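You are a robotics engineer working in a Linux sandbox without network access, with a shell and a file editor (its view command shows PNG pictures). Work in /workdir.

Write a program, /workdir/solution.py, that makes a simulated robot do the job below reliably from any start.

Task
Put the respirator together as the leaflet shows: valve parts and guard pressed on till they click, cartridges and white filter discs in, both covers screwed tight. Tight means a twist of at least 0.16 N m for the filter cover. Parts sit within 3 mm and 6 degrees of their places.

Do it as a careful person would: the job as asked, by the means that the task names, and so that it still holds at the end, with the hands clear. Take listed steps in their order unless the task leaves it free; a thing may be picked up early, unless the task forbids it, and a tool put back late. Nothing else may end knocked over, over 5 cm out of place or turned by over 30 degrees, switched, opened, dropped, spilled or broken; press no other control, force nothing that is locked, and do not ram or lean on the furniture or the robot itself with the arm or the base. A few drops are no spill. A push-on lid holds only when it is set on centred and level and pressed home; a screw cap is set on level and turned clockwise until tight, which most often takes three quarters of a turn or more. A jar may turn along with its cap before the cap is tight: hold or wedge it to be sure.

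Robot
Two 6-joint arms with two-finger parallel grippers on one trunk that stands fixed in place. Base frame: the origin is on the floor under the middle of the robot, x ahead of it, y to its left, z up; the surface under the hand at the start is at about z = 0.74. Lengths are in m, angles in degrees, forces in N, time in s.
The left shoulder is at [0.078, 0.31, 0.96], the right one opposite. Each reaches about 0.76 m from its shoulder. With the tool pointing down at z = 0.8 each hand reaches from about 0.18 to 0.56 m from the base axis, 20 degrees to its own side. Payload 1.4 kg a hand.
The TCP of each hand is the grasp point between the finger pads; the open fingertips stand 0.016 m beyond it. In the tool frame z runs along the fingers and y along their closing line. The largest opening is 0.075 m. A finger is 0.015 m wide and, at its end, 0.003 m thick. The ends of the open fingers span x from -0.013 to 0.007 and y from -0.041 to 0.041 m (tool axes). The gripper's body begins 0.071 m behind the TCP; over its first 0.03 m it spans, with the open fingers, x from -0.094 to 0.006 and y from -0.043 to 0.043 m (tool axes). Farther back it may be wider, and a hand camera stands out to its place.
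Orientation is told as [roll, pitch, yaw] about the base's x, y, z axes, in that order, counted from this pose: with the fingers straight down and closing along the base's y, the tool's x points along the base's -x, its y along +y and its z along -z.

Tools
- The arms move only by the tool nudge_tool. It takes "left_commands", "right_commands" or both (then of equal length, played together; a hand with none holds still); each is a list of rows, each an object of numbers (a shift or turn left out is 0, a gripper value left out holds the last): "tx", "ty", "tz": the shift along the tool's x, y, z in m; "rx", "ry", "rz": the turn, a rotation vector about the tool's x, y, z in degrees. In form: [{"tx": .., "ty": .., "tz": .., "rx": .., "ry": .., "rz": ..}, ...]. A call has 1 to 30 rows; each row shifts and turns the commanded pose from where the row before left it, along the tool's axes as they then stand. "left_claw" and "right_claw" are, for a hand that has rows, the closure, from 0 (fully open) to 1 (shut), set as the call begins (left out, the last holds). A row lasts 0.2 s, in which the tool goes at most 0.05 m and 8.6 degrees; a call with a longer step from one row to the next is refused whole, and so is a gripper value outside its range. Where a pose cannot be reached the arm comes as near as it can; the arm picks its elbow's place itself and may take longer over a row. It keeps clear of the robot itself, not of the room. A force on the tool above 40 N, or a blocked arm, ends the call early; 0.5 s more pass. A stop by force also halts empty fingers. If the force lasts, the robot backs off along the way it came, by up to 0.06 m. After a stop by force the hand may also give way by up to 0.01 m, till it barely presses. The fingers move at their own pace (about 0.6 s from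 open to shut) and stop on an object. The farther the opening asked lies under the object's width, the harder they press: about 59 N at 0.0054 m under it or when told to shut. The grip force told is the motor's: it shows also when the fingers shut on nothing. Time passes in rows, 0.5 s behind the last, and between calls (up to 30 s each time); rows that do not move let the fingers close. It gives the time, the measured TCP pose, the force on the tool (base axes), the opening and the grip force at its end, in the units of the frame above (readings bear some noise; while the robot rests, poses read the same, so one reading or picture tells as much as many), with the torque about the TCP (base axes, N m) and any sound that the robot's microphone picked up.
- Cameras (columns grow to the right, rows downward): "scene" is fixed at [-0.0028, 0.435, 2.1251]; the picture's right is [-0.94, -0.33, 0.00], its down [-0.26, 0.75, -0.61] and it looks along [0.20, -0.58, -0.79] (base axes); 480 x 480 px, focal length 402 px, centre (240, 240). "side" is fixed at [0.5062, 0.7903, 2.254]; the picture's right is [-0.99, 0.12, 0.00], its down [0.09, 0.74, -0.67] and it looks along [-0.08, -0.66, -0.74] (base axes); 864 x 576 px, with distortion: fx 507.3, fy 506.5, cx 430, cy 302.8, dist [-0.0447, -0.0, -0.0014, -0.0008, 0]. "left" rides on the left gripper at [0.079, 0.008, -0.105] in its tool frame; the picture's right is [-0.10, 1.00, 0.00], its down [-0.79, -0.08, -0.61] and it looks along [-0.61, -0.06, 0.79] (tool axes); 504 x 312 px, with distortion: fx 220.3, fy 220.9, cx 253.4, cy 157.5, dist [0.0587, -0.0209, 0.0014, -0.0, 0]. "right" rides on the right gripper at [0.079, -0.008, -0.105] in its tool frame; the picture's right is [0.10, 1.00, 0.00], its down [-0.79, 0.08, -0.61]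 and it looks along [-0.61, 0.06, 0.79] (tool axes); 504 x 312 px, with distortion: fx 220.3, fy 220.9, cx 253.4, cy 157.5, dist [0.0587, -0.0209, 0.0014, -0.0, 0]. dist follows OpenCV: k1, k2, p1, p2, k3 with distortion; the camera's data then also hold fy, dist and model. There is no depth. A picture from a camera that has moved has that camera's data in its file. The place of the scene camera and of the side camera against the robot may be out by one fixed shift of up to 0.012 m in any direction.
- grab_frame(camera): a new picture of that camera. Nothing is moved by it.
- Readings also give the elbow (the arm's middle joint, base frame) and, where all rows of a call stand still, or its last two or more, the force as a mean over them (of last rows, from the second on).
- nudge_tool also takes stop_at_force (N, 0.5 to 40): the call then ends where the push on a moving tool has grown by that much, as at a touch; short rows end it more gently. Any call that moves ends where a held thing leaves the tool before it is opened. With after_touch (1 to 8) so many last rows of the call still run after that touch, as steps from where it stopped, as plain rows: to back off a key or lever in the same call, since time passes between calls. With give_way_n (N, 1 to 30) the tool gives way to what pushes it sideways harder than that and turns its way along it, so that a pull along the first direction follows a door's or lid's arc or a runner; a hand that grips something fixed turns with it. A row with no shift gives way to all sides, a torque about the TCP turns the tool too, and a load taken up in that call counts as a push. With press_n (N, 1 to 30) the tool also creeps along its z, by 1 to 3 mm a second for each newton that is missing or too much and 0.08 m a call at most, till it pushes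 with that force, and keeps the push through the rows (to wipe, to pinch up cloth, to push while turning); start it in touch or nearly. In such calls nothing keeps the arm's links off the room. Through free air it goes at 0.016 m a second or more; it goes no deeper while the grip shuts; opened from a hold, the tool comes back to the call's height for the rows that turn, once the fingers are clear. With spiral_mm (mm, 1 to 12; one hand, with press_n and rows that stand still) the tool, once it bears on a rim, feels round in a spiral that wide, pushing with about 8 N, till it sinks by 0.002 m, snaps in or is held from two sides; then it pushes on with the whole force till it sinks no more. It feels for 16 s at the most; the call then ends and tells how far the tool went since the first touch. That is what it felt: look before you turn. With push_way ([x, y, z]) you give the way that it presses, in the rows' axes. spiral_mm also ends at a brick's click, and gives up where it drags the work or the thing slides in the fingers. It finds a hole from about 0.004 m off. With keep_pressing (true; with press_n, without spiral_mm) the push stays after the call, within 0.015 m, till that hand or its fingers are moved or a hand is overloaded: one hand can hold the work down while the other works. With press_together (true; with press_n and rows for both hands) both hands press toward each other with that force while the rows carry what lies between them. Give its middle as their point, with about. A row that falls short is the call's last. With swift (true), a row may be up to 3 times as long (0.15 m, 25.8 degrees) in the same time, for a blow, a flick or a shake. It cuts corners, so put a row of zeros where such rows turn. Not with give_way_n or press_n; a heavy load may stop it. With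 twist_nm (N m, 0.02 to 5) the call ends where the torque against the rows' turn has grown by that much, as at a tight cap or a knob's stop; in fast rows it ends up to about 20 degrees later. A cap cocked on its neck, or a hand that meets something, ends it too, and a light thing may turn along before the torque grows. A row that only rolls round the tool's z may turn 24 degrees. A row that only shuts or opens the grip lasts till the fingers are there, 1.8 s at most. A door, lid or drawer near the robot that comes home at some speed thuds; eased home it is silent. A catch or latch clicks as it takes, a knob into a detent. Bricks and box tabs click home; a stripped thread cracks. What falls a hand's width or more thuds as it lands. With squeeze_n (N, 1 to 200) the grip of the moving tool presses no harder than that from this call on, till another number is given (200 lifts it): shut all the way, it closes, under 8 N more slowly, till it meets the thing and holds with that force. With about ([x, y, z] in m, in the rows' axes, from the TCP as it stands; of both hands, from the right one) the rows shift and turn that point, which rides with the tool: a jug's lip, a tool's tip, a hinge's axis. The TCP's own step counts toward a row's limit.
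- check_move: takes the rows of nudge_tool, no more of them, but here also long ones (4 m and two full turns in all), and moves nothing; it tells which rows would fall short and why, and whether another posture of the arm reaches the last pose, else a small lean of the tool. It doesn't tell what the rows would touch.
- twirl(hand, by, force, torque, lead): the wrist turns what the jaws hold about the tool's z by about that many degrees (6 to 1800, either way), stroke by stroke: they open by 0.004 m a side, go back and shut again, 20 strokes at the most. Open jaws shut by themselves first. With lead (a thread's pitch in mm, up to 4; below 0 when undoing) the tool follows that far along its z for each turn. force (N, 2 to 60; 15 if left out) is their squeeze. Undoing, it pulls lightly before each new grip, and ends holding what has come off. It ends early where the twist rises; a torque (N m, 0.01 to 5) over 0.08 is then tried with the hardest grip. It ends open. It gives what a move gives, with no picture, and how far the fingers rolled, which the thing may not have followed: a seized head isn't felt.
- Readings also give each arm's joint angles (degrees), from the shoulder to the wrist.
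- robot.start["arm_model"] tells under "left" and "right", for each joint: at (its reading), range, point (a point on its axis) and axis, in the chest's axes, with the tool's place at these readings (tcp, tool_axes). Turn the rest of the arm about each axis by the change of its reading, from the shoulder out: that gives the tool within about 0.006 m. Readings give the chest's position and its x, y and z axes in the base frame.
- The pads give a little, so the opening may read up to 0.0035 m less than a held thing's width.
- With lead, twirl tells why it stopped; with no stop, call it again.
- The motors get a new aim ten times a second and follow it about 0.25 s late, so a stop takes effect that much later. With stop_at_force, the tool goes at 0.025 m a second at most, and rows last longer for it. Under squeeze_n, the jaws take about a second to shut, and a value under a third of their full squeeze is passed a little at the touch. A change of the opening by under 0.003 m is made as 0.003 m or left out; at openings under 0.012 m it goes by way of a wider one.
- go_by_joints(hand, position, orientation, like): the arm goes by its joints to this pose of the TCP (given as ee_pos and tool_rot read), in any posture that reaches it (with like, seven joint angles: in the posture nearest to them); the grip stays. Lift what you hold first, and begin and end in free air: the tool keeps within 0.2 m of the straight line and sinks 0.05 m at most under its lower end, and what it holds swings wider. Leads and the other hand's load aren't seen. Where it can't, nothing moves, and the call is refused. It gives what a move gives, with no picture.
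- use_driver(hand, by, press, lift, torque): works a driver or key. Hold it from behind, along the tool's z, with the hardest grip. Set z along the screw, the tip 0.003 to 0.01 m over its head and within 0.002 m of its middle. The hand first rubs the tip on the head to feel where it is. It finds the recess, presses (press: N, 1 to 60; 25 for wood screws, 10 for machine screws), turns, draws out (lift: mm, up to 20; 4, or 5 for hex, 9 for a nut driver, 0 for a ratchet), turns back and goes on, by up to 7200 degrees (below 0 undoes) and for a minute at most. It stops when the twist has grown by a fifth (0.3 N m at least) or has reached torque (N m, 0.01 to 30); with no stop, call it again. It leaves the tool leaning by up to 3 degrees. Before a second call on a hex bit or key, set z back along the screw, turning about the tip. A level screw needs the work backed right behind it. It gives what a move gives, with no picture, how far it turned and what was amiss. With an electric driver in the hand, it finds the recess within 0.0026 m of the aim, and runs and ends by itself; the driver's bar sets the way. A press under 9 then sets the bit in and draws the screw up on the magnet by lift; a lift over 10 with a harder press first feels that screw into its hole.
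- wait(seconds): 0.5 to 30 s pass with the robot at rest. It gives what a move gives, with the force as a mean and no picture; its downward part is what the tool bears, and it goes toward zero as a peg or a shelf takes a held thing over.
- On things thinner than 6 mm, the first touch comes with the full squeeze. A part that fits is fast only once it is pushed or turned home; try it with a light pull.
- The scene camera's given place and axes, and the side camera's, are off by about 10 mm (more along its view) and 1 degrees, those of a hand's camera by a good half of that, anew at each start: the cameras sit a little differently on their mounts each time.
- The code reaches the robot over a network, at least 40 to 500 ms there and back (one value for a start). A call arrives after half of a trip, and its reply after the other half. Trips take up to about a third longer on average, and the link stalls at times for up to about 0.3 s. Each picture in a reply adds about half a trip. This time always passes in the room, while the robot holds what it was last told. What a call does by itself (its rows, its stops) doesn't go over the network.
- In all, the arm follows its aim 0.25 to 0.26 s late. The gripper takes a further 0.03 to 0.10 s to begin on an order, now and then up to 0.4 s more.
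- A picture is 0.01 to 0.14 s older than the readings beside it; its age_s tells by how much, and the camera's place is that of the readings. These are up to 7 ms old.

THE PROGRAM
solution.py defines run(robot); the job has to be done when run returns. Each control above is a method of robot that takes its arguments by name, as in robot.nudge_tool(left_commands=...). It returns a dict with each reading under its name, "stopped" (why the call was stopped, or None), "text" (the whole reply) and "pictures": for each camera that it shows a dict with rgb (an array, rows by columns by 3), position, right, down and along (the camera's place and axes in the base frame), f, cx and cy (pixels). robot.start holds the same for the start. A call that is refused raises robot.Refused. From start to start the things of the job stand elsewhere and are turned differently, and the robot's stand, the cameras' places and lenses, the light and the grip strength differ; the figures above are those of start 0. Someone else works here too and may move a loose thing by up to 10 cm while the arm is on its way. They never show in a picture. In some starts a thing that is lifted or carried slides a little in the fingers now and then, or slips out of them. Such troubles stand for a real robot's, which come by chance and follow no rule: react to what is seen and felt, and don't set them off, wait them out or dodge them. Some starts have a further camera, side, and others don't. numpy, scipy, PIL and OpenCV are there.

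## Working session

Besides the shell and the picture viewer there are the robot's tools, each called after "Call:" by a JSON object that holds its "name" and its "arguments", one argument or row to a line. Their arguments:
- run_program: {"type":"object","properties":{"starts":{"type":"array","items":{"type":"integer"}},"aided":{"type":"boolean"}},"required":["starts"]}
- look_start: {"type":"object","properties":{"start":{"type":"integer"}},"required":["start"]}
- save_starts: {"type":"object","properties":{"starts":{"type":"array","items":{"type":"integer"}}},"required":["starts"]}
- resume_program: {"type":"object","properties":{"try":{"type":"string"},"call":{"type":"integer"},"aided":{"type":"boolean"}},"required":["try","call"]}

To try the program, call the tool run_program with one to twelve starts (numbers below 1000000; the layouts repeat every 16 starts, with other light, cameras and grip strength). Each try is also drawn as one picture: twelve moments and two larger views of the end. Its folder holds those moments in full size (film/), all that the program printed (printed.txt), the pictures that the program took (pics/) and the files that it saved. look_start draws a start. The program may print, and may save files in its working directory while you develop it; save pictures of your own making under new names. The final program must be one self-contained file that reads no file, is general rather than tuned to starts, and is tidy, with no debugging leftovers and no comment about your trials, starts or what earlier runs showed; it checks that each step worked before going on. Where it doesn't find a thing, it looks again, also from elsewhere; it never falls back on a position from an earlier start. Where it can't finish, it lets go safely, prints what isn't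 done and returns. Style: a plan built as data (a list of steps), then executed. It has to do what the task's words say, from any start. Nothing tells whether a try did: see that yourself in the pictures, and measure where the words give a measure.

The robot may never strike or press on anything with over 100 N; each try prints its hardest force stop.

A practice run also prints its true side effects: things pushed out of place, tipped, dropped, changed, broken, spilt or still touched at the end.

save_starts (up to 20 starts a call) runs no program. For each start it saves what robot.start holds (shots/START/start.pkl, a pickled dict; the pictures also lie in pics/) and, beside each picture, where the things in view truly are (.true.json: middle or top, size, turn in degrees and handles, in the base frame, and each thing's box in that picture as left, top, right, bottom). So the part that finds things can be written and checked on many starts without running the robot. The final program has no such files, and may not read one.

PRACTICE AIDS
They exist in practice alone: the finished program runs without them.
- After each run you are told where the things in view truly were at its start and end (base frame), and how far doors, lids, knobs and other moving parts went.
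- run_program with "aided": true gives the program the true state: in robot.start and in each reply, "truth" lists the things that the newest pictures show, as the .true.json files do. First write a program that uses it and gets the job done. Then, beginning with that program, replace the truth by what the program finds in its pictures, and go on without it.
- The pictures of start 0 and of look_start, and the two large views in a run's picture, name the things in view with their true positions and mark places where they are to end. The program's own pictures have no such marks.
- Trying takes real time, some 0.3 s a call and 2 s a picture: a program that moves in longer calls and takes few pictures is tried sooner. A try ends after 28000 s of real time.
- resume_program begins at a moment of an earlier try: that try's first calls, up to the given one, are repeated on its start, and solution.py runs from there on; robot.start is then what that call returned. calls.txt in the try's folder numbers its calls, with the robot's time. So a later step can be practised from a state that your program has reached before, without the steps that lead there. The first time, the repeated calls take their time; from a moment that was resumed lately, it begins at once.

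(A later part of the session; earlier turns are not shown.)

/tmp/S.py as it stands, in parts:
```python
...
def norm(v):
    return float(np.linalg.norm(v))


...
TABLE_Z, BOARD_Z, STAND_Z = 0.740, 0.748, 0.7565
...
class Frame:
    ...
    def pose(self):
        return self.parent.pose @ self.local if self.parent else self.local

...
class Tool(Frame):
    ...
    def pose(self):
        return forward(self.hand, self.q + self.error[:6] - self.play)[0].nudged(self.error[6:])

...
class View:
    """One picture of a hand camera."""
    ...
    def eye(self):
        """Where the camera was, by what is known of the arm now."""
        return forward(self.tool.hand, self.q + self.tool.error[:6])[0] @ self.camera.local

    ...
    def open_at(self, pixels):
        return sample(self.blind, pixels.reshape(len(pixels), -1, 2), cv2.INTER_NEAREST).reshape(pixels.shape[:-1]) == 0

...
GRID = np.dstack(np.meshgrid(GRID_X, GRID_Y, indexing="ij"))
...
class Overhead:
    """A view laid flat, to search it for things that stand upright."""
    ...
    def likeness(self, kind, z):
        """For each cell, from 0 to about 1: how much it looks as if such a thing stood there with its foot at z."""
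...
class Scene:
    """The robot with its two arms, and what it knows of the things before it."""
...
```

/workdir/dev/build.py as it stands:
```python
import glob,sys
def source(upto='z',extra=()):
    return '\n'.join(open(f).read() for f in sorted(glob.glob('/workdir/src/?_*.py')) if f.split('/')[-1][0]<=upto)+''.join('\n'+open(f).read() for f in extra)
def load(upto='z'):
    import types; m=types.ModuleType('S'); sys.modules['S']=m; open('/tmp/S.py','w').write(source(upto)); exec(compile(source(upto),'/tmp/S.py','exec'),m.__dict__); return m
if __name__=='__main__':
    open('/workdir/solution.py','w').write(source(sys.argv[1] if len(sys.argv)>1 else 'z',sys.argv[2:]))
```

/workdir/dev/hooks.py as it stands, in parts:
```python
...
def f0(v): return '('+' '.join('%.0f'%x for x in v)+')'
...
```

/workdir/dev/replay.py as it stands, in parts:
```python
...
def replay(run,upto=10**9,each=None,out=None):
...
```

```bash
cd /workdir; cat dev/hooks.py dev/replay.py dev/t_plan.py dev/lg.sh dev/tg.sh dev/ov.py dev/show.py dev/dump.py
```

```text
import pickle,os,time,traceback,sys
np.set_printoptions(precision=1,suppress=True,linewidth=220)
KIND={'respirator facepiece':'facepiece','valve seat':'seat','orange valve disc':'orange','valve guard':'guard','blue valve disc':'blue','filter cartridge':'cartridge','white filter disc':'white','filter cover':'cover'}
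LOG=open('log.txt','w')
def note(*a): print(*a,file=LOG,flush=True)
class Spy:
    def __init__(s,robot): s.robot=robot; s.start=robot.start; s.Refused=robot.Refused; s.n=0; s.seen=[]; s.log=[('start',{},s.slim(robot.start))]; s.eat(robot.start)
    def slim(s,r):
        r=dict(r)
        if r.get('pictures'): r['pictures']={c:{**p,'rgb':cv2.imencode('.png',p['rgb'][...,::-1])[1].tobytes()} for c,p in r['pictures'].items()}
        return r
    def eat(s,r):
        if r.get('truth'): s.seen=r['truth']
    def __getattr__(s,name):
        f=getattr(s.robot,name)
        def g(**kw):
            try: r=f(**kw)
            except s.Refused as e: s.log.append((name,kw,{'refused':str(e)})); note('   REFUSED',name,e); raise
            s.n+=1; s.eat(r); s.log.append((name,kw,s.slim(r)))
            extra={k:v for k,v in r.items() if k not in('pictures','truth','text','taken','stops so far','time','chest position','chest axes') and not k.startswith(('left_','right_')) and 'joints allow' not in k and v is not None}
            if extra and name!='check_move': note('   #%d'%s.n,name,extra)
            return r
        return g
    def save(s): pickle.dump(s.log,open('log.pkl','wb'))
def overlay(v,name,sc=2):
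    im=cv2.resize(np.clip(255*(v.rgb/255)**0.75*(1-0.15*v.blind[...,None]),0,255).astype(np.uint8),None,fx=sc,fy=sc,interpolation=cv2.INTER_CUBIC)
    for p in v.belief.parts:
        pose=p.against(v.camera)[0]; X,n,s=v.outline(p,pose)
        if len(X):
            for u in v.project(pose(X)): cv2.circle(im,tuple(np.round((u+.5)*sc-.5).astype(int)),0,(255,0,0),-1)
    cv2.imwrite(name+'.jpg',im[::-1,::-1,::-1])
def truth_of(sc,part):
    c=[t for t in sc.robot.seen if KIND.get(t['name'])==part.kind]
    return min(c,key=lambda t:norm(t['centre']-part.middle)) if c else None
def f1(v): return '('+' '.join('%.1f'%x for x in v)+')'
def f0(v): return '('+' '.join('%.0f'%x for x in v)+')'
def yaw(R): return np.degrees(np.arctan2(R[1,0],R[0,0]))
def tilt(R): return np.degrees(np.arccos(min(1,R[2,2])))
def describe(sc,part):
    f=sc.face; t=truth_of(sc,part); tf=truth_of(sc,f); s=part.kind[:4]; rel=part.against(f)[0]
    site=min(SITES.values(),key=lambda x:norm(x[:2]-rel.t[:2]))
    if part is not f and norm(site[:2]-rel.t[:2])<0.015:
        s+=' on'+f1((rel.t-site)*1000)+' t%.1f'%tilt(rel.R)
        if t and tf: s+=' true'+f1((rot(-UP*tf['yaw']*DEG)@(np.array(t['centre'])-tf['centre'])+[0,0,0.039-HEIGHT[part.kind]/2]-site)*1000)+' t%d'%t['tilt']+(' y%d'%((t['yaw']-tf['yaw'])%360) if part.kind=='cover' else '')
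    else:
        s+=f0(part.middle*1000)+' t%.0f'%tilt(part.pose.R)+(' y%.0f'%yaw(part.pose.R) if part is f else '')
        if t: s+=' err'+f0((part.middle-t['centre'])*1000)+' t%d'%t['tilt']+(' y%d'%t['yaw'] if part is f else '')
    return s
SHARES={}
_measure=View.measure
def measure_(v,part,*a,**k):
    r=_measure(v,part,*a,**k)
    if not a: SHARES.setdefault(part,[]).append('-' if r is None else '%d%s'%(100*v.found[part].mean(),'' if r else '!'))
    return r
View.measure=measure_
_watch=watch
def watch(sc,arm,*parts,**k):
    SHARES.clear(); fr=sys._getframe(2); bad=True
    try: r=_watch(sc,arm,*parts,**k); bad=False; return r
    finally:
        note('#%d %s:%d %s'%(sc.robot.n,fr.f_code.co_name,fr.f_lineno,arm.hand[0]),' | '.join(describe(sc,p)+' s'+','.join(SHARES.get(p,[])) for p in parts+tuple(q for q in sc.parts if q not in parts and (q is arm.held or fr.f_code.co_name=='leave_on' and q.site and not q.firm))),'F'+f0(sc.reply.get(arm.hand+'_mean force',arm.reading('ft_force'))),'w%.1f'%(1000*arm.tool.opening))
        if bad: overlay(sc.view,'v%04d'%sc.robot.n)
_look=Scene.look
def look_(sc,arm,search=False):
    r=_look(sc,arm,search)
    if search: note('#%d search %s'%(sc.robot.n,arm.hand[0]),' '.join('%s%d/%d'%(p.kind[:2],p.seen,p.missed) for p in sc.parts if not p.site))
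    return r
Scene.look=look_
def traced(name,say=lambda *a,**k:''):
    f=globals()[name]
    def g(*a,**k):
        sc=next((x for x in a if isinstance(x,Scene)),None) or a[0].scene
        note('>> #%d %s'%(sc.robot.n,name),say(*a,**k),'t=%.0f real=%.0f'%(sc.reply['time'],time.time()-T0))
        try: return f(*a,**k)
        except Trouble as e: note('!! #%d %s: %s'%(sc.robot.n,name,e)); raise
    globals()[name]=g; return f,g
T0=time.time()
swap=dict([traced('take',lambda sc,g:'%s %s lean %d turn %d cost %.1f'%(g.arm.hand,g.part.kind,g.lean,(g.heading-g.arm.bearing(g.part.pose.t))/DEG,g.cost)),
  traced('put_down',lambda sc,a,p,*z:f0(p.t*1000)),traced('lower_in',lambda sc,a,s:s+' in hand'+f1(a.held.local.t*1000)+f0(a.held.local.R[:,2]*57.3)),traced('press_home'),traced('catch_thread'),traced('recover'),traced('find'),
  traced('fit',lambda sc,s:s.text),traced('tighten')])
PLAN=[s._replace(skill=swap.get(s.skill,s.skill),finish=swap.get(s.finish,s.finish)) for s in PLAN]
_trim=Arm.trim
def trim_(arm,pose,point,*a,**k):
    n=arm.scene.robot.n; m0=arm.miss(pose,point); m=_trim(arm,pose,point,*a,**k); note('     trim',f1(m0*1000),'->',f1(m*1000),arm.scene.robot.n-n); return m
Arm.trim=trim_
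_send=Arm.send
def send_(arm,*a,**k):
    p=arm.tool.pose
    try: return _send(arm,*a,**k)
    finally:
        who=sys._getframe(1).f_code.co_name; sc=arm.scene
        if who in('press_home','sweep','relax','close_on'):
            t=truth_of(sc,sc.face); note('     #%d %s'%(sc.robot.n,who),'F'+f1(sc.reply.get(arm.hand+'_mean force',arm.reading('ft_force'))),'Tz %.2f'%arm.reading('torque')[2],'moved'+f1((arm.tool.pose.t-p.t)*1000),'yaw %.0f'%yaw(arm.tool.pose.R@p.R.T),'w%.1f'%(1000*arm.tool.opening),'g%.0f'%arm.reading('grip_force'))
Arm.send=send_
OPS=[]; DEPTH=[0]; SC=[]
def ident(x):
    sc=SC[0]
    if isinstance(x,Part): return ('@part',sc.parts.index(x))
    if isinstance(x,Tool): return ('@tool',x.hand)
    if isinstance(x,Arm): return ('@arm',x.hand)
    if isinstance(x,Scene): return ('@scene',0)
    if isinstance(x,Pose): return ('@pose',x.t.copy(),x.R.copy())
    return x
def recorded(owner,name):
    f=getattr(owner,name) if owner else globals()[name]
    def g(*a,**k):
        if SC and not DEPTH[0]:
            sc=SC[0]; fr=sys._getframe(1)
            OPS.append((name,len(sc.robot.log),[ident(x) for x in a],k,[(p.site,p.seen,p.firm) for p in sc.parts],{h:ident(x.held) for h,x in sc.arms.items()},fr.f_code.co_name,fr.f_lineno))
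        DEPTH[0]+=1
        try: return f(*a,**k)
        finally: DEPTH[0]-=1
    if owner: setattr(owner,name,g)
    else: globals()[name]=g
for o,n in ((Frame,'loosen'),(Frame,'hand_to'),(Frame,'restart'),(Scene,'look'),(Scene,'level'),(Scene,'settle'),(None,'watch')): recorded(o,n)
_tloosen=Tool.loosen
_init=Scene.__init__
def init_(sc,robot): _init(sc,robot); SC.append(sc)
Scene.__init__=init_
_run=run
def run(robot):
    spy=Spy(robot)
    try: _run(spy)
    except Exception: note(traceback.format_exc()); raise
    finally: note('END real=%.0f calls=%d'%(time.time()-T0,spy.n)); spy.save(); pickle.dump((OPS,SC[0].ground),open('ops.pkl','wb'))
"""replay.py run [upto] : re-runs the estimator on a logged try with the present sources; writes /tmp/rp_<run>.txt and .pkl"""
import sys,os,pickle,io; sys.path.insert(0,'/workdir/dev')
import build; S=build.load('z')
src=open('/workdir/dev/hooks.py').read(); src=src[:src.index('_watch=watch')].replace("LOG=open('log.txt','w')","")
exec(src,S.__dict__); from S import *
def replay(run,upto=10**9,each=None,out=None):
    L=pickle.load(open(f'/workdir/runs/{run}/log.pkl','rb')); OPS,ground=pickle.load(open(f'/workdir/runs/{run}/ops.pkl','rb'))
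    class R:
        start=L[0][2]; i=1; seen=[]; n=0
        def next(s):
            name,kw,r=L[s.i]; s.i+=1; s.n+='refused' not in r
            if r.get('truth'): s.seen=r['truth']
            return name,r
        def grab_frame(s,camera):
            name,r=s.next(); assert name=='grab_frame'; p=r['pictures'][camera]
            return {'pictures':{camera:{**p,'rgb':cv2.imdecode(np.frombuffer(p['rgb'],np.uint8),1)[...,::-1]}}}
        def any(s): return s.cur
    rb=R(); sc=Scene(rb); sc.ground=ground; rec=[]; fresh={}
    def obj(x):
        if isinstance(x,tuple) and x and isinstance(x[0],str) and x[0][0]=='@':
            return {'@part':lambda:sc.parts[x[1]],'@tool':lambda:sc.arms[x[1]].tool,'@arm':lambda:sc.arms[x[1]],'@scene':lambda:sc,'@pose':lambda:Pose(x[1],x[2])}[x[0]]()
        return x
    for name,at,a,k,state,held,who,line in OPS:
        while rb.i<at:
            nm,r=rb.next()
            if 'time' in r: rb.cur=r; sc.call('any')
        if rb.n>upto: break
        a=[obj(x) for x in a]
        for p,st in zip(sc.parts,state):
            was=p.firm; p.site=st[0]; p.firm=st[2] if len(st)>2 else bool(p.site and p.kind!='cover' and fresh.get(p,0)<=0)
            if p.kind=='white' and p.site and not p.firm and (was or who not in('leave_on','let_go')):
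                p.firm=True
                if not was: p.restart(Pose([*p.local.t[:2],0.0935]),doubt(0,0),sc.face)
        for h,x in held.items(): sc.arms[h].held=obj(x)
        if name=='restart': fresh[a[0]]=2
        if name=='watch':
            SHARES.clear(); bad=''
            try: S.watch(*a,**k)
            except Trouble as e: bad=' !!'
            for p in fresh: fresh[p]-=1
            txt='#%d %s %s '%(rb.n,who,a[1].hand[0])+' | '.join(describe(sc,p)+' s'+','.join(SHARES.get(p,[])) for p in a[2:]+[q for q in sc.parts if q not in a[2:] and (q is a[1].held or who=='leave_on' and q.site and not q.firm)])+bad
            if out: print(txt,file=out,flush=True)
            if each: each(sc,who,a[1],a[2:]+[q for q in sc.parts if q not in a[2:] and (q is a[1].held or who=='leave_on' and q.site and not q.firm)],bad)
        else:
            getattr(a[0],name)(*a[1:],**k)
            if name=='look' and out: print('#%d search'%rb.n,' '.join('%s%d/%d'%(p.kind[:2],p.seen,p.missed) for p in sc.parts if not p.site),file=out,flush=True)
    return sc
def true_rel(sc,part):
    t=truth_of(sc,part); tf=truth_of(sc,sc.face)
    if t and tf: return rot(-UP*tf['yaw']*DEG)@(np.array(t['centre'])-tf['centre'])+[0,0,0.039-HEIGHT[part.kind]/2]
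def biases(run,upto=10**9):
    rows=[]
    def each(sc,who,arm,parts,bad):
        for p in parts:
            if p is not sc.face and p.parent is not None and (tr:=true_rel(sc,p)) is not None and tr[2]<0.105 and tr[2]>0.045:
                rel=p.against(sc.face)[0]; d=sc.face.pose.R@(rel(UP*HEIGHT[p.kind]/2)-UP*HEIGHT[p.kind]/2-tr); b=arm.bearing(p.pose.t)
                if truth_of(sc,sc.face)['tilt']==0: rows.append((p.kind,'held' if p is arm.held else 'on',arm.hand,rot(-UP*b)@d*1000,np.mean(sc.view.found.get(p,np.nan)),np.mean(sc.view.found.get(sc.face,np.nan))))
    replay(run,upto,each,open('/tmp/rp_%s.txt'%run,'w')); pickle.dump(rows,open('/tmp/rp_%s.pkl'%run,'wb')); return rows
def table(rows):
    for key in dict.fromkeys(r[:3] for r in rows):
        x=[r for r in rows if r[:3]==key]; d=np.array([r[3] for r in x]); print('%-9s %-4s %-5s n%3d  out/side/z'%(*key,len(x)),f1(d.mean(0)),'sd',f1(d.std(0)),'share min %.2f face %.2f'%(np.nanmin([r[4] for r in x]+[1]),np.nanmin([r[5] for r in x]+[1])))
if __name__=='__main__':
    table(biases(sys.argv[1],int(sys.argv[2]) if len(sys.argv)>2 else 10**9))
UPTO='h'
from dl import *
import S
np.set_printoptions(precision=0)
class Fake:
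    def check_move(s,**k): return {'text':''}
def scene_for(s):
    _,T,V=D[s]; R=Fake(); R.start={}
    for h in HANDS: R.start[h+'_ee_pos']=[0.24,0.42*SIDE[h],0.98]; R.start[h+'_tool_rot']=[0,0,0]
    sc=Scene(R); sc.park=lambda a:None; b=[t for t in T if 'board' in t['name']][0]
    sc.board,sc.ground=find_furniture([mkview(d) for d in V]); B=sc.board
    for t in T:
        if t['name'] in KIND:
            p=[p for p in sc.parts if p.kind==KIND[t['name']] and not p.seen][0]; p.seen=5; Rm=rot(UP*t['yaw']*DEG); c=np.array(t['centre'])
            if t['tilt']>2:
                l=B.inv()(c)[:2]; k=np.argmax(abs(l)-BOARD_HALF); d=B.R[:,k]*np.sign(l[k]); Rm=rot(np.cross(UP,d)*t['tilt']*DEG)@Rm
            p.restart(Pose(c-Rm@UP*(HEIGHT[p.kind]/2-(0.0015 if p.kind=='white' else 0)),Rm),doubt(1,1))
    return sc
def sim(s,noise=0):
    sc=scene_for(s); f=sc.face; o=[]; rng=np.random.default_rng(s+100*noise)
    if noise:
        for a in sc.arms.values(): a.tool.error[:6]=rng.normal(size=6)*JOINT_DOUBT*0.7
    yaw=lambda R:np.degrees(np.arctan2(R[1,0],R[0,0]))
    for kind,sites in (('seat',PORT),('orange',PORT),('guard',PORT))+tuple((k,CUPS) for k in ('blue','cartridge','white','cover') for _ in (0,1)):
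      try:
        if not any(p.kind=='white' and p.site for p in sc.parts):
            for _ in range(3):
                r=choose_shift(sc,sites)
                if not r: break
                g,goal=r; t=norm(rotvec(goal.R@f.pose.R.T))/DEG; f.local=goal; o.append('[F%s%d t%d>%d,%d/%d=%d]'%(g.arm.hand[0],g.lean,t,*goal.t[:2]*1000,yaw(goal.R),1000*strain(sc,goal.t[:2],goal.R,sites)))
        free=[x for x in sites if not any(p.kind==kind for p in sc.fitted(x))]; txt=kind[:2]
        for _ in range(4):
            g,site=choose_grip(sc,[p for p in sc.parts if p.kind==kind and not p.site],free); p=g.part
            txt+=' %s%d/%d'%(g.arm.hand[0],g.lean,(g.heading-g.arm.bearing(p.pose.t))/DEG)
            if site: break
            loc=grip_pose(g).inv()@p.pose; was=p.pose; g.arm.held=p; p.local=loc; p.parent=Frame(sc.belief,grip_pose(g),doubt(1,1)); g.arm.release=(g.how.width+2*g.how.gap)*MM
            taker=min(sc.arms.values(),key=lambda a:min(a.distance(f.pose(SITES[x])) for x in free))
            pt,turn,tilt=choose_rest(sc,g.arm,taker); g.arm.held=None; p.parent=None; p.local=Pose([*pt[:2],BOARD_Z]); txt+='>%d,%d'%tuple(pt[:2]*1000)+(' T%d'%(tilt/DEG) if tilt else '')
        else: raise Trouble('loop')
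        p.site=site; p.parent=f; p.local=Pose(SITES[site]+UP*g.how.seated*MM); o.append(txt)
        if kind=='cover':
            st=choose_strokes(sc,site); b=st.arm.bearing(f.pose(SITES[site])); p.firm=True; o.append('{%s%d %d..%d f%d}'%(st.arm.hand[0],st.lean,(st.first-b)/DEG,(st.last-b)/DEG,st.fork[2]))
      except Trouble as e: o.append('!!!%s %s'%(kind,e)); break
    print(s,'; '.join(o),flush=True)
if __name__=='__main__':
    t0=time.time()
    for s in range(int(sys.argv[1]),16,2): sim(s,int(sys.argv[2]))
    print(time.time()-t0)
#!/bin/bash
# lg.sh run from to : log lines between call numbers
awk -v a=$2 -v b=$3 '{ if (match($0,/#[0-9]+/)) n=substr($0,RSTART+1,RLENGTH-1)+0; if (n>=a && n<=b) print }' /workdir/runs/$1/log.txt | sed -E 's/face\([^|]*err\([^)]*\) (t[0-9]+ y-?[0-9]+)/f \1/; s/lower_in/li/; s/^ +/ /' | cut -c1-${4:-170}
#!/bin/bash
# tg.sh run from to: compact log of tightening
awk -v a=$2 -v b=$3 '{ if (match($0,/#[0-9]+/)) n=substr($0,RSTART+1,RLENGTH-1)+0; if (n>=a && n<=b) print }' /workdir/runs/$1/log.txt | grep -v -E "trim|relax|close_on|search" | grep -v -E "sweep.*g0$" | sed -E 's/tighten:[0-9]+ //; s/ F\([^)]*\) w[0-9.]+$//; s/^ +//; s/nudge_tool //; s/stopped in row//; s/; the commanded.*//; s/ \| whit.*//; s/moved\([^)]*\) //; s/cove on\([^ ]+ [^ ]+ /c(/; s/ t[0-9.]+ true\([^ ]+ [^ ]+ / true(/' | cut -c1-125
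"""ov.py run cols scale n... : replays and draws outlines (green found, red not) at the watches with these call numbers"""
import sys; sys.path.insert(0,'/workdir/dev')
from replay import *
run,cols,scale=sys.argv[1],int(sys.argv[2]),float(sys.argv[3]); want=list(map(int,sys.argv[4:])); ims=[]
def each(sc,who,arm,parts,bad):
    if sc.robot.n in want:
        v=sc.view; im=cv2.resize(np.clip(255*(v.rgb/255)**0.6*(1-0.2*v.blind[...,None]),0,255).astype(np.uint8),None,fx=scale,fy=scale,interpolation=cv2.INTER_CUBIC)
        for p in v.belief.parts:
            if p.firm: continue
            pose=p.against(v.camera)[0]; X,n,s=v.outline(p,pose)
            if len(X):
                px=v.project(pose(X)); off,st=v.borders(px,n,s,1.5); op=v.open_at(px)
                for u,o,t,q in zip(px,off,st,op):
                    if q: cv2.circle(im,tuple(np.round((u+.5)*scale-.5).astype(int)),1,(0,255,0) if t>2.5 and abs(o)<1.1 else (255,0,0),-1)
        im=np.ascontiguousarray(im[::-1,::-1,::-1]); cv2.putText(im,str(sc.robot.n),(4,14),0,0.5,(0,255,255),1); ims.append(im)
replay(run,max(want),each)
while len(ims)%cols: ims.append(np.zeros_like(ims[0]))
cv2.imwrite('/workdir/dev/a.png',np.vstack([np.hstack(ims[i:i+cols]) for i in range(0,len(ims),cols)]))
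import sys,cv2,pickle,glob,numpy as np
# usage: show.py run cols scale x,y,w,h(upright coords) idx...
run,cols,sc,box=sys.argv[1],int(sys.argv[2]),float(sys.argv[3]),list(map(int,sys.argv[4].split(',')))
L=pickle.load(open(glob.glob(f'/workdir/runs/{run}*/log.pkl')[0],'rb')); ims=[]
for a in sys.argv[5:]:
    b=box
    if ':' in a: a,bb=a.split(':'); b=list(map(int,bb.split(',')))+box[2:]
    i=int(a)
    while L[i][0]!='grab_frame': i+=1
    p=list(L[i][2]['pictures'].values())[0]['rgb']
    if not isinstance(p,np.ndarray): p=cv2.imdecode(np.frombuffer(p,np.uint8),1)[...,::-1]
    im=p[::-1,::-1,::-1][b[1]:b[1]+b[3],b[0]:b[0]+b[2]]
    im=cv2.resize((255*(im/255.)**0.75).astype(np.uint8),None,fx=sc,fy=sc,interpolation=cv2.INTER_CUBIC); cv2.putText(im,str(i),(4,14),0,0.5,(0,0,255),1); ims.append(im)
while len(ims)%cols: ims.append(np.zeros_like(ims[0]))
cv2.imwrite('/workdir/dev/a.png',np.vstack([np.hstack(ims[i:i+cols]) for i in range(0,len(ims),cols)]))
"""dump.py run : replays and stores each watched view with the parts' poses in the camera and their true places"""
import sys; sys.path.insert(0,'/workdir/dev')
from replay import *
run=sys.argv[1]; out=[]
def each(sc,who,arm,parts,bad):
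    v=sc.view; ps=[]
    for p in sc.belief.parts:
        q=p.against(v.camera)[0]; t=truth_of(sc,p)
        ps.append(dict(kind=p.kind,t=q.t,R=q.R,site=p.site,held=p is arm.held,firm=p.firm,rel=true_rel(sc,p),tilt=t and t['tilt'],squash=p.squash,share=np.mean(v.found.get(p,np.nan)),i=sc.parts.index(p)))
    tf=truth_of(sc,sc.face)
    out.append(dict(n=sc.robot.n,who=who,hand=arm.hand,rgb=v.rgb.astype(np.uint8),blind=v.blind,focal=v.focal,centre=v.centre,dist=v.dist,parts=ps,face=tf,cam=(v.camera.pose.t,v.camera.pose.R)))
replay(run,int(sys.argv[2]),each,open('/tmp/rp_%s.txt'%run,'w')); pickle.dump(out,open('/tmp/views_%s.pkl'%run,'wb')); print(run,len(out))
```

```bash
cd /workdir; ls runs/030_start21 | head -20; for s in 19 21 23; do echo == $s; grep -E '^(>>|!!)|heard' runs/030_start$s/log.txt | cut -c1-150 | sed -E 's/ real=[0-9]+//' | tail -60; done
```

```text
calls.txt
film
film.png
log.pkl
log.txt
ops.pkl
pics
printed.txt
solution.py
v0900.jpg
v1002.jpg
v1039.jpg
== 19
>> #0 find  t=0
>> #28 fit press the valve seat into the small port t=39
!! #121 fit: cannot find the cartridge
>> #121 recover  t=209
>> #121 fit press the valve seat into the small port t=209
!! #213 fit: cannot find the cartridge
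>> #213 recover  t=376
>> #213 fit press the valve seat into the small port t=376
!! #305 fit: cannot find the cartridge
>> #305 recover  t=542
>> #305 fit press the valve seat into the small port t=542
!! #397 fit: cannot find the cartridge
>> #397 recover  t=709
>> #397 fit press the valve seat into the small port t=709
!! #489 fit: cannot find the cartridge
>> #489 recover  t=877
>> #489 fit press the valve seat into the small port t=877
!! #581 fit: cannot find the cartridge
>> #581 recover  t=1043
>> #581 fit press the valve seat into the small port t=1043
!! #673 fit: cannot find the cartridge
>> #673 recover  t=1211
>> #673 fit press the valve seat into the small port t=1211
!! #765 fit: cannot find the cartridge
>> #765 recover  t=1378
== 21
>> #375 fit press a blue disc onto the pin in the other cup t=457
>> #469 take right blue lean 34 turn -10 cost 22.7 t=645
!! #487 take: the fingers do not get round the blue valve disc
!! #487 fit: the fingers do not get round the blue valve disc
>> #487 recover  t=667
>> #489 fit press a blue disc onto the pin in the other cup t=671
>> #494 take right blue lean 34 turn -10 cost 22.7 t=677
>> #517 lower_in first cup in hand(8.0 -1.9 21.2)(-25 2 -52) t=706
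>> #541 press_home  t=732
   #545 nudge_tool {'heard': 'snap'}
>> #551 fit put one cartridge in t=747
>> #552 take right cartridge lean 8 turn 0 cost 6.5 t=747
>> #575 lower_in first cup in hand(2.4 -0.3 30.1)(-7 1 -57) t=776
>> #603 fit put the other cartridge in t=808
>> #605 take left cartridge lean 12 turn 0 cost 6.7 t=813
>> #627 lower_in second cup in hand(3.6 -0.1 32.3)(-12 0 -56) t=842
>> #657 fit lay a white disc on one cartridge t=873
>> #659 take right white lean 10 turn 0 cost 6.6 t=878
>> #676 lower_in first cup in hand(-1.6 -0.8 13.7)(-5 2 -57) t=897
>> #695 fit lay a white disc on the other cartridge t=919
>> #697 take left white lean 6 turn 100 cost 8.3 t=924
>> #714 lower_in second cup in hand(-0.3 0.3 14.6)(-6 2 -57) t=946
>> #732 fit set one cover on t=967
>> #733 take left cover lean 8 turn 0 cost 6.1 t=967
>> #756 lower_in second cup in hand(2.6 0.3 27.8)(-7 -0 -57) t=994
>> #817 catch_thread  t=1056
>> #823 tighten  t=1064
!! #900 tighten: the facepiece has moved
>> #900 recover  t=1205
>> #905 tighten  t=1214
!! #1002 tighten: the facepiece has moved
>> #1002 recover  t=1392
>> #1007 tighten  t=1401
!! #1039 tighten: the facepiece has moved
>> #1039 recover  t=1450
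>> #1044 tighten  t=1460
>> #1059 take right facepiece lean 10 turn -1 cost 0.4 t=1493
!! #1096 take: the fingers do not get round the facepiece
!! #1096 tighten: the fingers do not get round the facepiece
>> #1096 recover  t=1561
>> #1098 tighten  t=1565
>> #1100 take right facepiece lean 10 turn 18 cost 0.4 t=1565
!! #1137 take: the fingers do not get round the facepiece
!! #1137 tighten: the fingers do not get round the facepiece
>> #1137 recover  t=1638
>> #1140 tighten  t=1644
>> #1142 take right facepiece lean 10 turn 8 cost 0.4 t=1644
!! #1179 take: the fingers do not get round the facepiece
!! #1179 tighten: the fingers do not get round the facepiece
>> #1179 recover  t=1718
>> #1182 tighten  t=1724
>> #1184 take right facepiece lean 10 turn -1 cost 0.4 t=1724
!! #1221 take: the fingers do not get round the facepiece
!! #1221 tighten: the fingers do not get round the facepiece
>> #1221 recover  t=1799
>> #1224 tighten  t=1804
>> #1226 take right facepiece lean 10 turn 38 cost 0.4 t=1804
!! #1263 take: the fingers do not get round the facepiece
!! #1263 tighten: the fingers do not get round the facepiece
>> #1263 recover  t=1875
== 23
   #309 nudge_tool {'heard': 'snap'}
>> #315 fit press a blue disc onto the pin in one cup t=359
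>> #317 take right facepiece lean 10 turn 6 cost 0.5 t=359
>> #344 put_down (370 -13 826) t=391
>> #360 take right blue lean 18 turn 0 cost 5.5 t=409
>> #381 lower_in second cup in hand(2.2 -0.5 19.7)(-14 -0 -55) t=436
>> #407 press_home  t=462
   #413 nudge_tool {'heard': 'snap'}
>> #419 fit press a blue disc onto the pin in the other cup t=480
>> #421 take left blue lean 18 turn 10 cost 7.3 t=484
   #432 nudge_tool {'heard': 'pop'}
>> #437 lower_in first cup in hand(0.5 -0.9 22.4)(-14 4 -55) t=502
>> #473 press_home  t=537
   #479 nudge_tool {'heard': 'snap'}
>> #485 fit put one cartridge in t=555
>> #487 take right cartridge lean 8 turn 0 cost 5.4 t=561
>> #504 lower_in second cup in hand(0.8 -0.0 31.5)(-7 0 -57) t=579
>> #534 fit put the other cartridge in t=607
>> #536 take left cartridge lean 8 turn 0 cost 6.7 t=611
>> #556 lower_in first cup in hand(1.2 -0.1 30.5)(-8 0 -57) t=634
>> #591 fit lay a white disc on one cartridge t=668
>> #593 take right white lean 10 turn 0 cost 5.5 t=674
>> #615 lower_in second cup in hand(1.8 -0.3 15.3)(-10 1 -56) t=697
>> #635 fit lay a white disc on the other cartridge t=716
>> #637 take left white lean 10 turn 0 cost 6.7 t=720
>> #657 lower_in first cup in hand(0.4 -0.1 15.6)(-9 3 -57) t=742
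>> #677 fit set one cover on t=762
>> #678 take left cover lean 8 turn 0 cost 6.7 t=762
>> #706 lower_in first cup in hand(1.8 0.6 28.0)(-8 -2 -57) t=794
>> #912 catch_thread  t=998
>> #918 tighten  t=1006
!! #1060 tighten: the facepiece has moved
>> #1060 recover  t=1252
>> #1065 tighten  t=1261
>> #1074 take left facepiece lean 10 turn -15 cost 0.5 t=1280
>> #1113 put_down (373 -108 823) t=1327
!! #1115 put_down: the left arm does not reach
!! #1115 tighten: the left arm does not reach
>> #1115 recover  t=1331
>> #1116 tighten  t=1333
>> #1116 put_down (338 -77 826) t=1333
>> #1136 take left facepiece lean 14 turn 4 cost 0.5 t=1357
>> #1170 put_down (371 -108 821) t=1397
!! #1217 tighten: the facepiece has moved
>> #1217 recover  t=1458
>> #1222 tighten  t=1467
!! #1240 tighten: the facepiece has moved
>> #1240 recover  t=1499
>> #1243 tighten  t=1505
!! #1343 tighten: cannot find the facepiece
>> #1343 recover  t=1710
>> #1343 tighten  t=1710
!! #1443 tighten: cannot find the facepiece
>> #1443 recover  t=1904
>> #1443 tighten  t=1904
!! #1543 tighten: cannot find the facepiece
>> #1543 recover  t=2100
>> #1543 tighten  t=2100
!! #1643 tighten: cannot find the facepiece
>> #1643 recover  t=2293
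```

```bash
cd /workdir; ls runs/030_start19/film | head -20; python3 - <<'E'
import pickle,numpy as np
L=pickle.load(open('runs/030_start19/log.pkl','rb'))
for t in L[0][2]['truth']: print(t['name'],t['centre'],t.get('tilt'),t.get('yaw'))
print([ (i,x[1]) for i,x in enumerate(L[:121]) if x[0]=='grab_frame'][:60])
E
grep search runs/030_start19/log.txt | head -20
```

```text
00_0s.png
01_49s.png
02_88s.png
03_149s.png
04_218s.png
05_338s.png
06_465s.png
07_678s.png
08_798s.png
09_984s.png
10_1157s.png
11_1382s.png
respirator facepiece [0.469, 0.009, 0.787] 0 -88.0
filter cartridge [0.579, 0.31, 0.758] 11 158.0
white filter disc [0.363, 0.271, 0.758] 0 -88.0
filter cartridge [0.556, -0.144, 0.761] 0 72.0
white filter disc [0.378, -0.259, 0.758] 0 -88.0
valve seat [0.341, 0.052, 0.759] 0 -92.0
orange valve disc [0.32, 0.004, 0.754] 0 -88.0
valve guard [0.358, -0.068, 0.765] 0 113.0
blue valve disc [0.278, 0.198, 0.754] 0 -135.0
filter cover [0.341, 0.361, 0.761] 8 -94.0
blue valve disc [0.509, -0.261, 0.754] 0 -31.0
filter cover [0.258, -0.084, 0.762] 10 79.0
respirator board [0.42, 0.007, 0.748] 0 -88.0
[(5, {'camera': 'left'}), (7, {'camera': 'left'}), (9, {'camera': 'left'}), (11, {'camera': 'left'}), (13, {'camera': 'left'}), (15, {'camera': 'left'}), (18, {'camera': 'right'}), (20, {'camera': 'right'}), (22, {'camera': 'right'}), (24, {'camera': 'right'}), (26, {'camera': 'right'}), (28, {'camera': 'right'}), (31, {'camera': 'left'}), (34, {'camera': 'right'}), (36, {'camera': 'right'}), (38, {'camera': 'right'}), (40, {'camera': 'right'}), (43, {'camera': 'left'}), (46, {'camera': 'right'}), (49, {'camera': 'left'}), (51, {'camera': 'left'}), (54, {'camera': 'right'}), (57, {'camera': 'left'}), (59, {'camera': 'left'}), (61, {'camera': 'left'}), (64, {'camera': 'right'}),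 (67, {'camera': 'left'}), (70, {'camera': 'right'}), (72, {'camera': 'right'}), (74, {'camera': 'right'}), (76, {'camera': 'right'}), (79, {'camera': 'left'}), (81, {'camera': 'left'}), (84, {'camera': 'right'}), (87, {'camera': 'left'}), (89, {'camera': 'left'}), (92, {'camera': 'right'}), (94, {'camera': 'right'}), (97, {'camera': 'left'}), (99, {'camera': 'left'}), (102, {'camera': 'right'}), (105, {'camera': 'left'}), (107, {'camera': 'left'}), (110, {'camera': 'right'}), (112, {'camera': 'right'}), (115, {'camera': 'left'}), (118, {'camera': 'right'})]
#5 search l fa0/0 co1/0 co0/0 ca0/0 ca0/0 wh1/0 wh0/0 bl1/0 bl0/0 or1/0 gu1/0 se1/0
#7 search l fa0/0 co2/0 co1/0 ca0/0 ca0/0 wh2/0 wh1/0 bl2/0 bl1/0 or2/0 gu2/0 se2/0
#9 search l fa0/0 co2/0 co2/0 ca0/0 ca0/0 wh2/0 wh2/0 bl2/0 bl2/0 or3/0 gu3/0 se3/0
#11 search l fa0/0 co2/0 co2/0 ca0/0 ca0/0 wh2/0 wh2/0 bl2/0 bl3/0 or3/0 gu3/0 se3/0
#13 search l fa0/0 co2/0 co2/0 ca0/0 ca0/0 wh2/0 wh2/0 bl2/0 bl3/0 or3/0 gu3/0 se3/0
#15 search l fa0/0 co3/0 co2/0 ca0/0 ca0/0 wh3/0 wh2/0 bl2/0 bl3/0 or3/0 gu3/0 se3/0
#18 search r fa0/0 co3/0 co3/0 ca0/0 ca0/0 wh3/0 wh3/0 bl2/0 bl4/0 or4/0 gu4/0 se4/0
#20 search r fa0/0 co4/0 co4/0 ca0/0 ca0/0 wh4/0 wh4/0 bl3/0 bl4/0 or5/0 gu5/0 se5/0
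#22 search r fa1/0 co5/0 co4/0 ca0/0 ca0/0 wh5/0 wh5/0 bl4/0 bl5/0 or6/0 gu6/0 se6/0
#24 search r fa2/0 co5/0 co4/0 ca1/0 ca0/0 wh5/0 wh5/0 bl4/0 bl6/0 or6/0 gu6/0 se6/0
#26 search r fa2/0 co5/0 co4/0 ca2/0 ca0/0 wh5/0 wh5/0 bl4/0 bl7/0 or6/0 gu6/0 se6/0
#28 search r fa3/0 co5/0 co4/0 ca3/0 ca0/0 wh5/0 wh6/0 bl4/0 bl8/0 or6/0 gu7/0 se6/0
#31 search l fa4/0 co6/0 co5/0 ca3/1 ca0/0 wh6/0 wh6/0 bl5/0 bl8/0 or7/0 gu8/0 se7/0
#34 search r fa5/0 co6/0 co6/0 ca3/1 ca0/0 wh6/0 wh7/0 bl5/0 bl9/0 or8/0 gu9/0 se8/0
#36 search r fa6/0 co6/0 co6/0 ca4/0 ca0/0 wh6/0 wh8/0 bl5/0 bl10/0 or8/0 gu10/0 se8/0
#38 search r fa7/0 co6/0 co6/0 ca5/0 ca0/0 wh6/0 wh8/0 bl5/0 bl11/0 or8/0 gu10/0 se8/0
#40 search r fa7/0 co6/0 co6/0 ca6/0 ca0/0 wh6/0 wh8/0 bl5/0 bl12/0 or8/0 gu10/0 se8/0
#43 search l fa8/0 co7/0 co6/0 ca6/0 ca0/0 wh7/0 wh8/0 bl5/0 bl12/0 or8/0 gu10/0 se8/0
#46 search r fa9/0 co7/0 co7/0 ca7/0 ca0/0 wh8/0 wh9/0 bl6/0 bl12/0 or9/0 gu11/0 se9/0
#49 search l fa10/0 co8/0 co8/0 ca7/0 ca0/0 wh9/0 wh10/0 bl7/0 bl13/0 or10/0 gu12/0 se10/0
```

View /workdir/runs/030_start21/film.png

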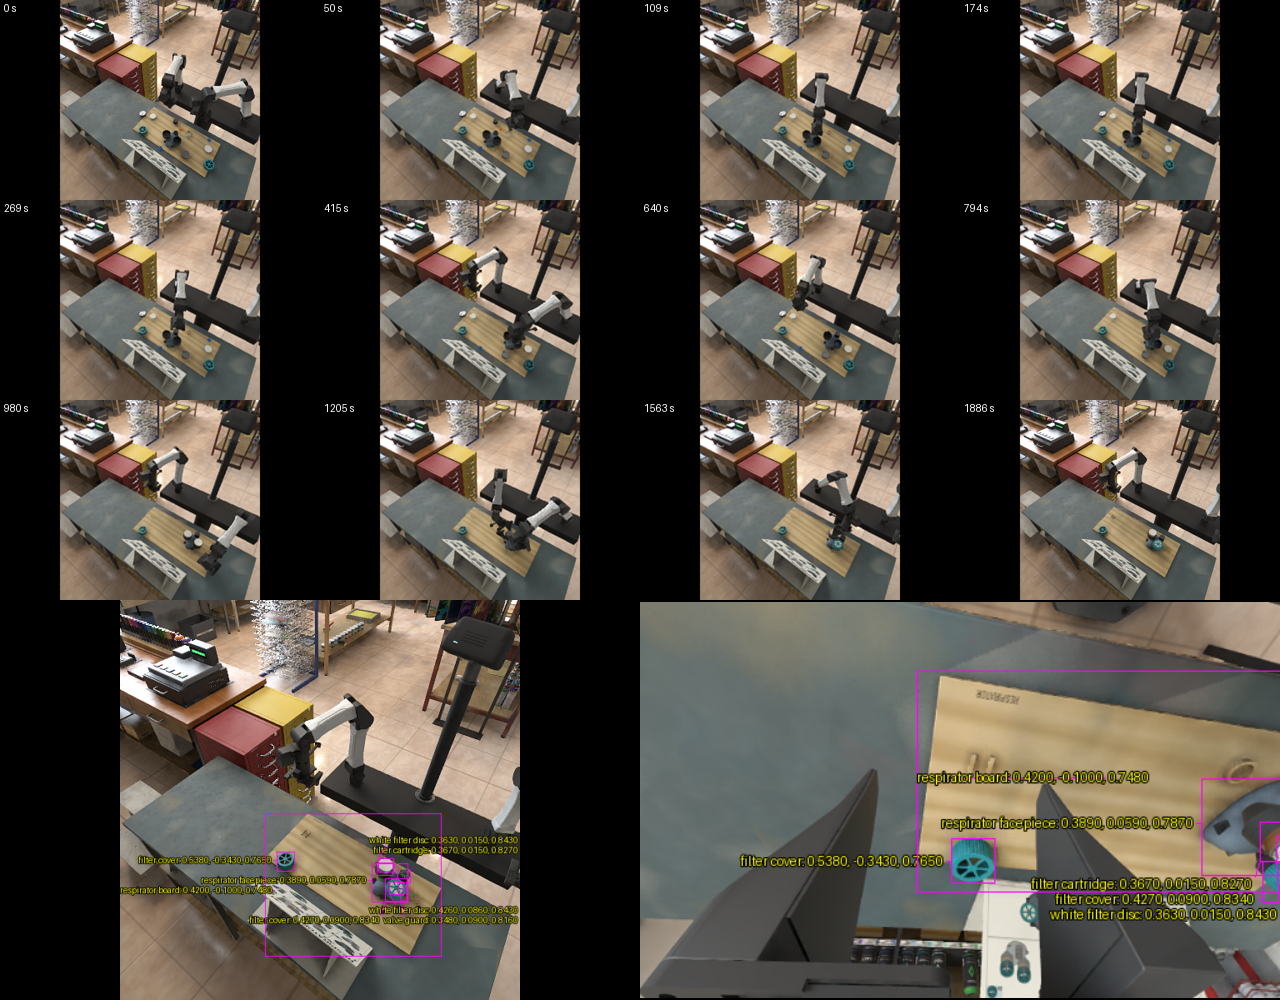

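```bash
cd /workdir; python3 dev/show.py 030_start19 3 1 0,0,504,312 9 11 13 15 31 43 49 51 57
```

```text
(no output)
```

View /workdir/dev/a.png

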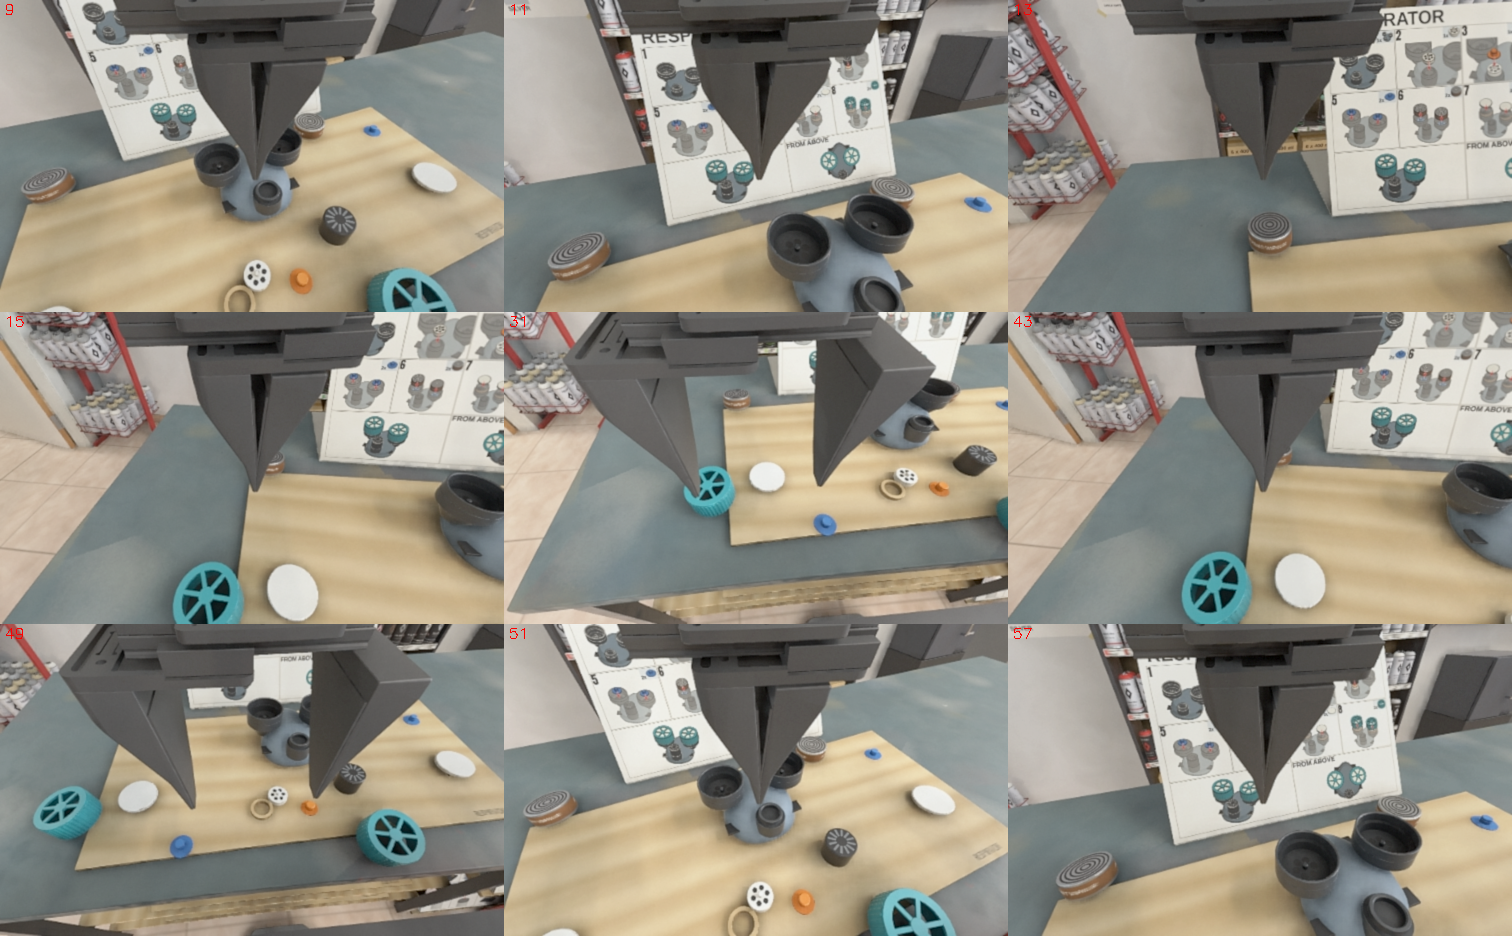

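```bash
cd /workdir; cat > dev/t19.py <<'E'
import sys; sys.path.insert(0,'/workdir/dev')
from replay import *
import S
_try=Scene.try_at
def try_(sc,view,part,pose,shown):
    r=_try(sc,view,part,pose,shown)
    if part.kind=='cartridge': print('  #',sc.robot.n,'try',f0(pose.t*1000),r,np.round(np.mean(view.found.get(part,np.nan)),2),len(view.found.get(part,[])))
    return r
Scene.try_at=try_
_pl=Overhead.places
def pl(o,kind):
    if kind=='cartridge':
        s=o.likeness(kind,BOARD_Z-0.001); near=np.linalg.norm(GRID-[0.579,0.31],axis=2)<0.05
        print('ring peak %.2f'%np.nanmax(s[near]),f0(GRID[near][np.nanargmax(s[near])]*1000),'eye',f0(o.eye.t*1000))
    return _pl(o,kind)
Overhead.places=pl
replay('030_start19',90)
E
OMP_NUM_THREADS=1 python3 dev/t19.py 2>&1 | head -70
```

```text
ring peak 0.49 (548 312) eye (163 311 1045)
  # 5 try (306 102 747) False 0.2 70
ring peak 0.00 (552 278) eye (167 107 1050)
  # 7 try (318 80 747) False 0.12 73
  # 7 try (448 -8 747) False 0.32 40
ring peak 0.71 (584 294) eye (279 81 1044)
  # 9 try (440 -2 747) False 0.31 65
ring peak 0.87 (588 302) eye (357 130 1015)
  # 11 try (588 302 747) False 0.56 78
  # 11 try (560 -146 747) False 0.57 69
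  # 11 try (436 -8 747) False 0.1 338
ring peak 1.11 (586 308) eye (393 333 1004)
  # 13 try (586 308 747) False 0.69 287
ring peak 0.14 (578 294) eye (281 303 1036)
ring peak 0.17 (572 270) eye (165 -304 1046)
ring peak 0.24 (570 296) eye (167 -103 1053)
ring peak 0.33 (580 296) eye (276 -75 1047)
  # 22 try (440 10 747) False nan 0
  # 22 try (558 -152 747) False 0.78 65
ring peak 0.39 (592 288) eye (356 -122 1016)
  # 24 try (564 -150 747) True 0.94 281
  # 24 try (438 18 747) False nan 0
ring peak 0.00 (562 274) eye (395 -323 1005)
  # 26 try (564 -152 747) False nan 0
ring peak 0.00 (558 278) eye (286 -294 1038)
  # 28 try (566 -150 747) False nan 0
ring peak 0.30 (574 306) eye (165 311 1047)
  # 31 try (320 94 747) False 0.11 71
ring peak 0.11 (570 276) eye (167 -304 1047)
ring peak 0.00 (560 282) eye (282 -293 1033)
  # 36 try (566 -154 747) False nan 0
ring peak 0.37 (582 308) eye (354 -121 1011)
  # 38 try (562 -148 747) False nan 0
  # 38 try (436 20 747) False nan 0
ring peak 0.00 (562 282) eye (393 -324 1004)
  # 40 try (564 -150 747) False nan 0
ring peak 0.12 (566 262) eye (278 303 1032)
ring peak 0.22 (578 308) eye (165 -104 1053)
ring peak 0.00 (538 282) eye (163 111 1055)
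  # 49 try (318 80 747) False 0.21 262
  # 49 try (452 -8 747) False 0.21 262
ring peak 0.73 (584 304) eye (277 83 1048)
  # 51 try (442 -4 747) False nan 0
  # 51 try (584 304 747) False 0.54 70
ring peak 0.39 (588 290) eye (278 -76 1045)
  # 54 try (442 14 747) False nan 0
  # 54 try (564 -148 747) False nan 0
ring peak 0.88 (588 298) eye (356 131 1012)
  # 57 try (436 -14 747) False nan 0
  # 57 try (588 298 747) False 0.61 290
  # 57 try (560 -154 747) False 0.61 290
ring peak 1.07 (590 306) eye (394 331 1007)
  # 59 try (590 306 747) False 0.58 78
ring peak 0.36 (578 304) eye (192 381 1030)
  # 61 try (322 102 747) False 0.22 74
ring peak 0.20 (590 284) eye (386 -192 994)
  # 64 try (564 -148 747) False nan 0
ring peak 0.01 (556 266) eye (197 182 1036)
  # 67 try (322 84 747) False 0.2 275
ring peak 0.00 (558 318) eye (196 -373 1025)
ring peak 0.41 (574 300) eye (193 -173 1033)
ring peak 0.37 (586 286) eye (306 -145 1026)
  # 74 try (560 -148 747) False nan 0
  # 74 try (440 22 747) False nan 0
ring peak 0.00 (564 268) eye (313 -365 1017)
  # 76 try (564 -152 747) False nan 0
ring peak 0.81 (584 300) eye (309 156 1026)
  # 79 try (440 -16 747) False nan 0
  # 79 try (584 300 747) False 0.57 68
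ring peak 0.75 (584 304) eye (309 373 1013)
```

```bash
cd /workdir; cat > dev/t19.py <<'E'
import sys; sys.path.insert(0,'/workdir/dev')
from replay import *
import S
ims=[]
_borders=View.borders; LAST=[]
def borders(v,px,n,s,reach):
    r=_borders(v,px,n,s,reach); LAST[:]=[px,r,v.open_at(px)]; return r
View.borders=borders
_try=Scene.try_at
def try_(sc,view,part,pose,shown):
    LAST.clear(); r=_try(sc,view,part,pose,shown)
    if part.kind=='cartridge' and LAST and pose.t[0]>0.54:
        px,(off,st),op=LAST; c=px.mean(0).astype(int); k=4; x0,y0=c-45
        im=np.pad(view.rgb,((60,60),(60,60),(0,0)))[y0+60:y0+150,x0+60:x0+150]
        im=cv2.resize(np.clip(255*(im/255)**0.8,0,255).astype(np.uint8),None,fx=k,fy=k,interpolation=cv2.INTER_CUBIC)
        for u,o,t in zip(px,off,st): cv2.circle(im,tuple(np.round((u-[x0,y0]+.5)*k-.5).astype(int)),1,(0,255,0) if t>2.5 and abs(o)<1.1 else (255,0,0),-1)
        im=np.ascontiguousarray(im[::-1,::-1,::-1]); cv2.putText(im,'%d %.2f'%(sc.robot.n,np.mean(view.found.get(part,np.nan))),(4,14),0,0.5,(0,255,255),1); ims.append(im)
    return r
Scene.try_at=try_
replay('030_start19',60)
while len(ims)%4: ims.append(0*ims[0])
cv2.imwrite('/workdir/dev/a.png',np.vstack([np.hstack(ims[i:i+4]) for i in range(0,len(ims),4)]))
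E
OMP_NUM_THREADS=1 python3 dev/t19.py 2>&1 | tail
```

```text
(no output)
```

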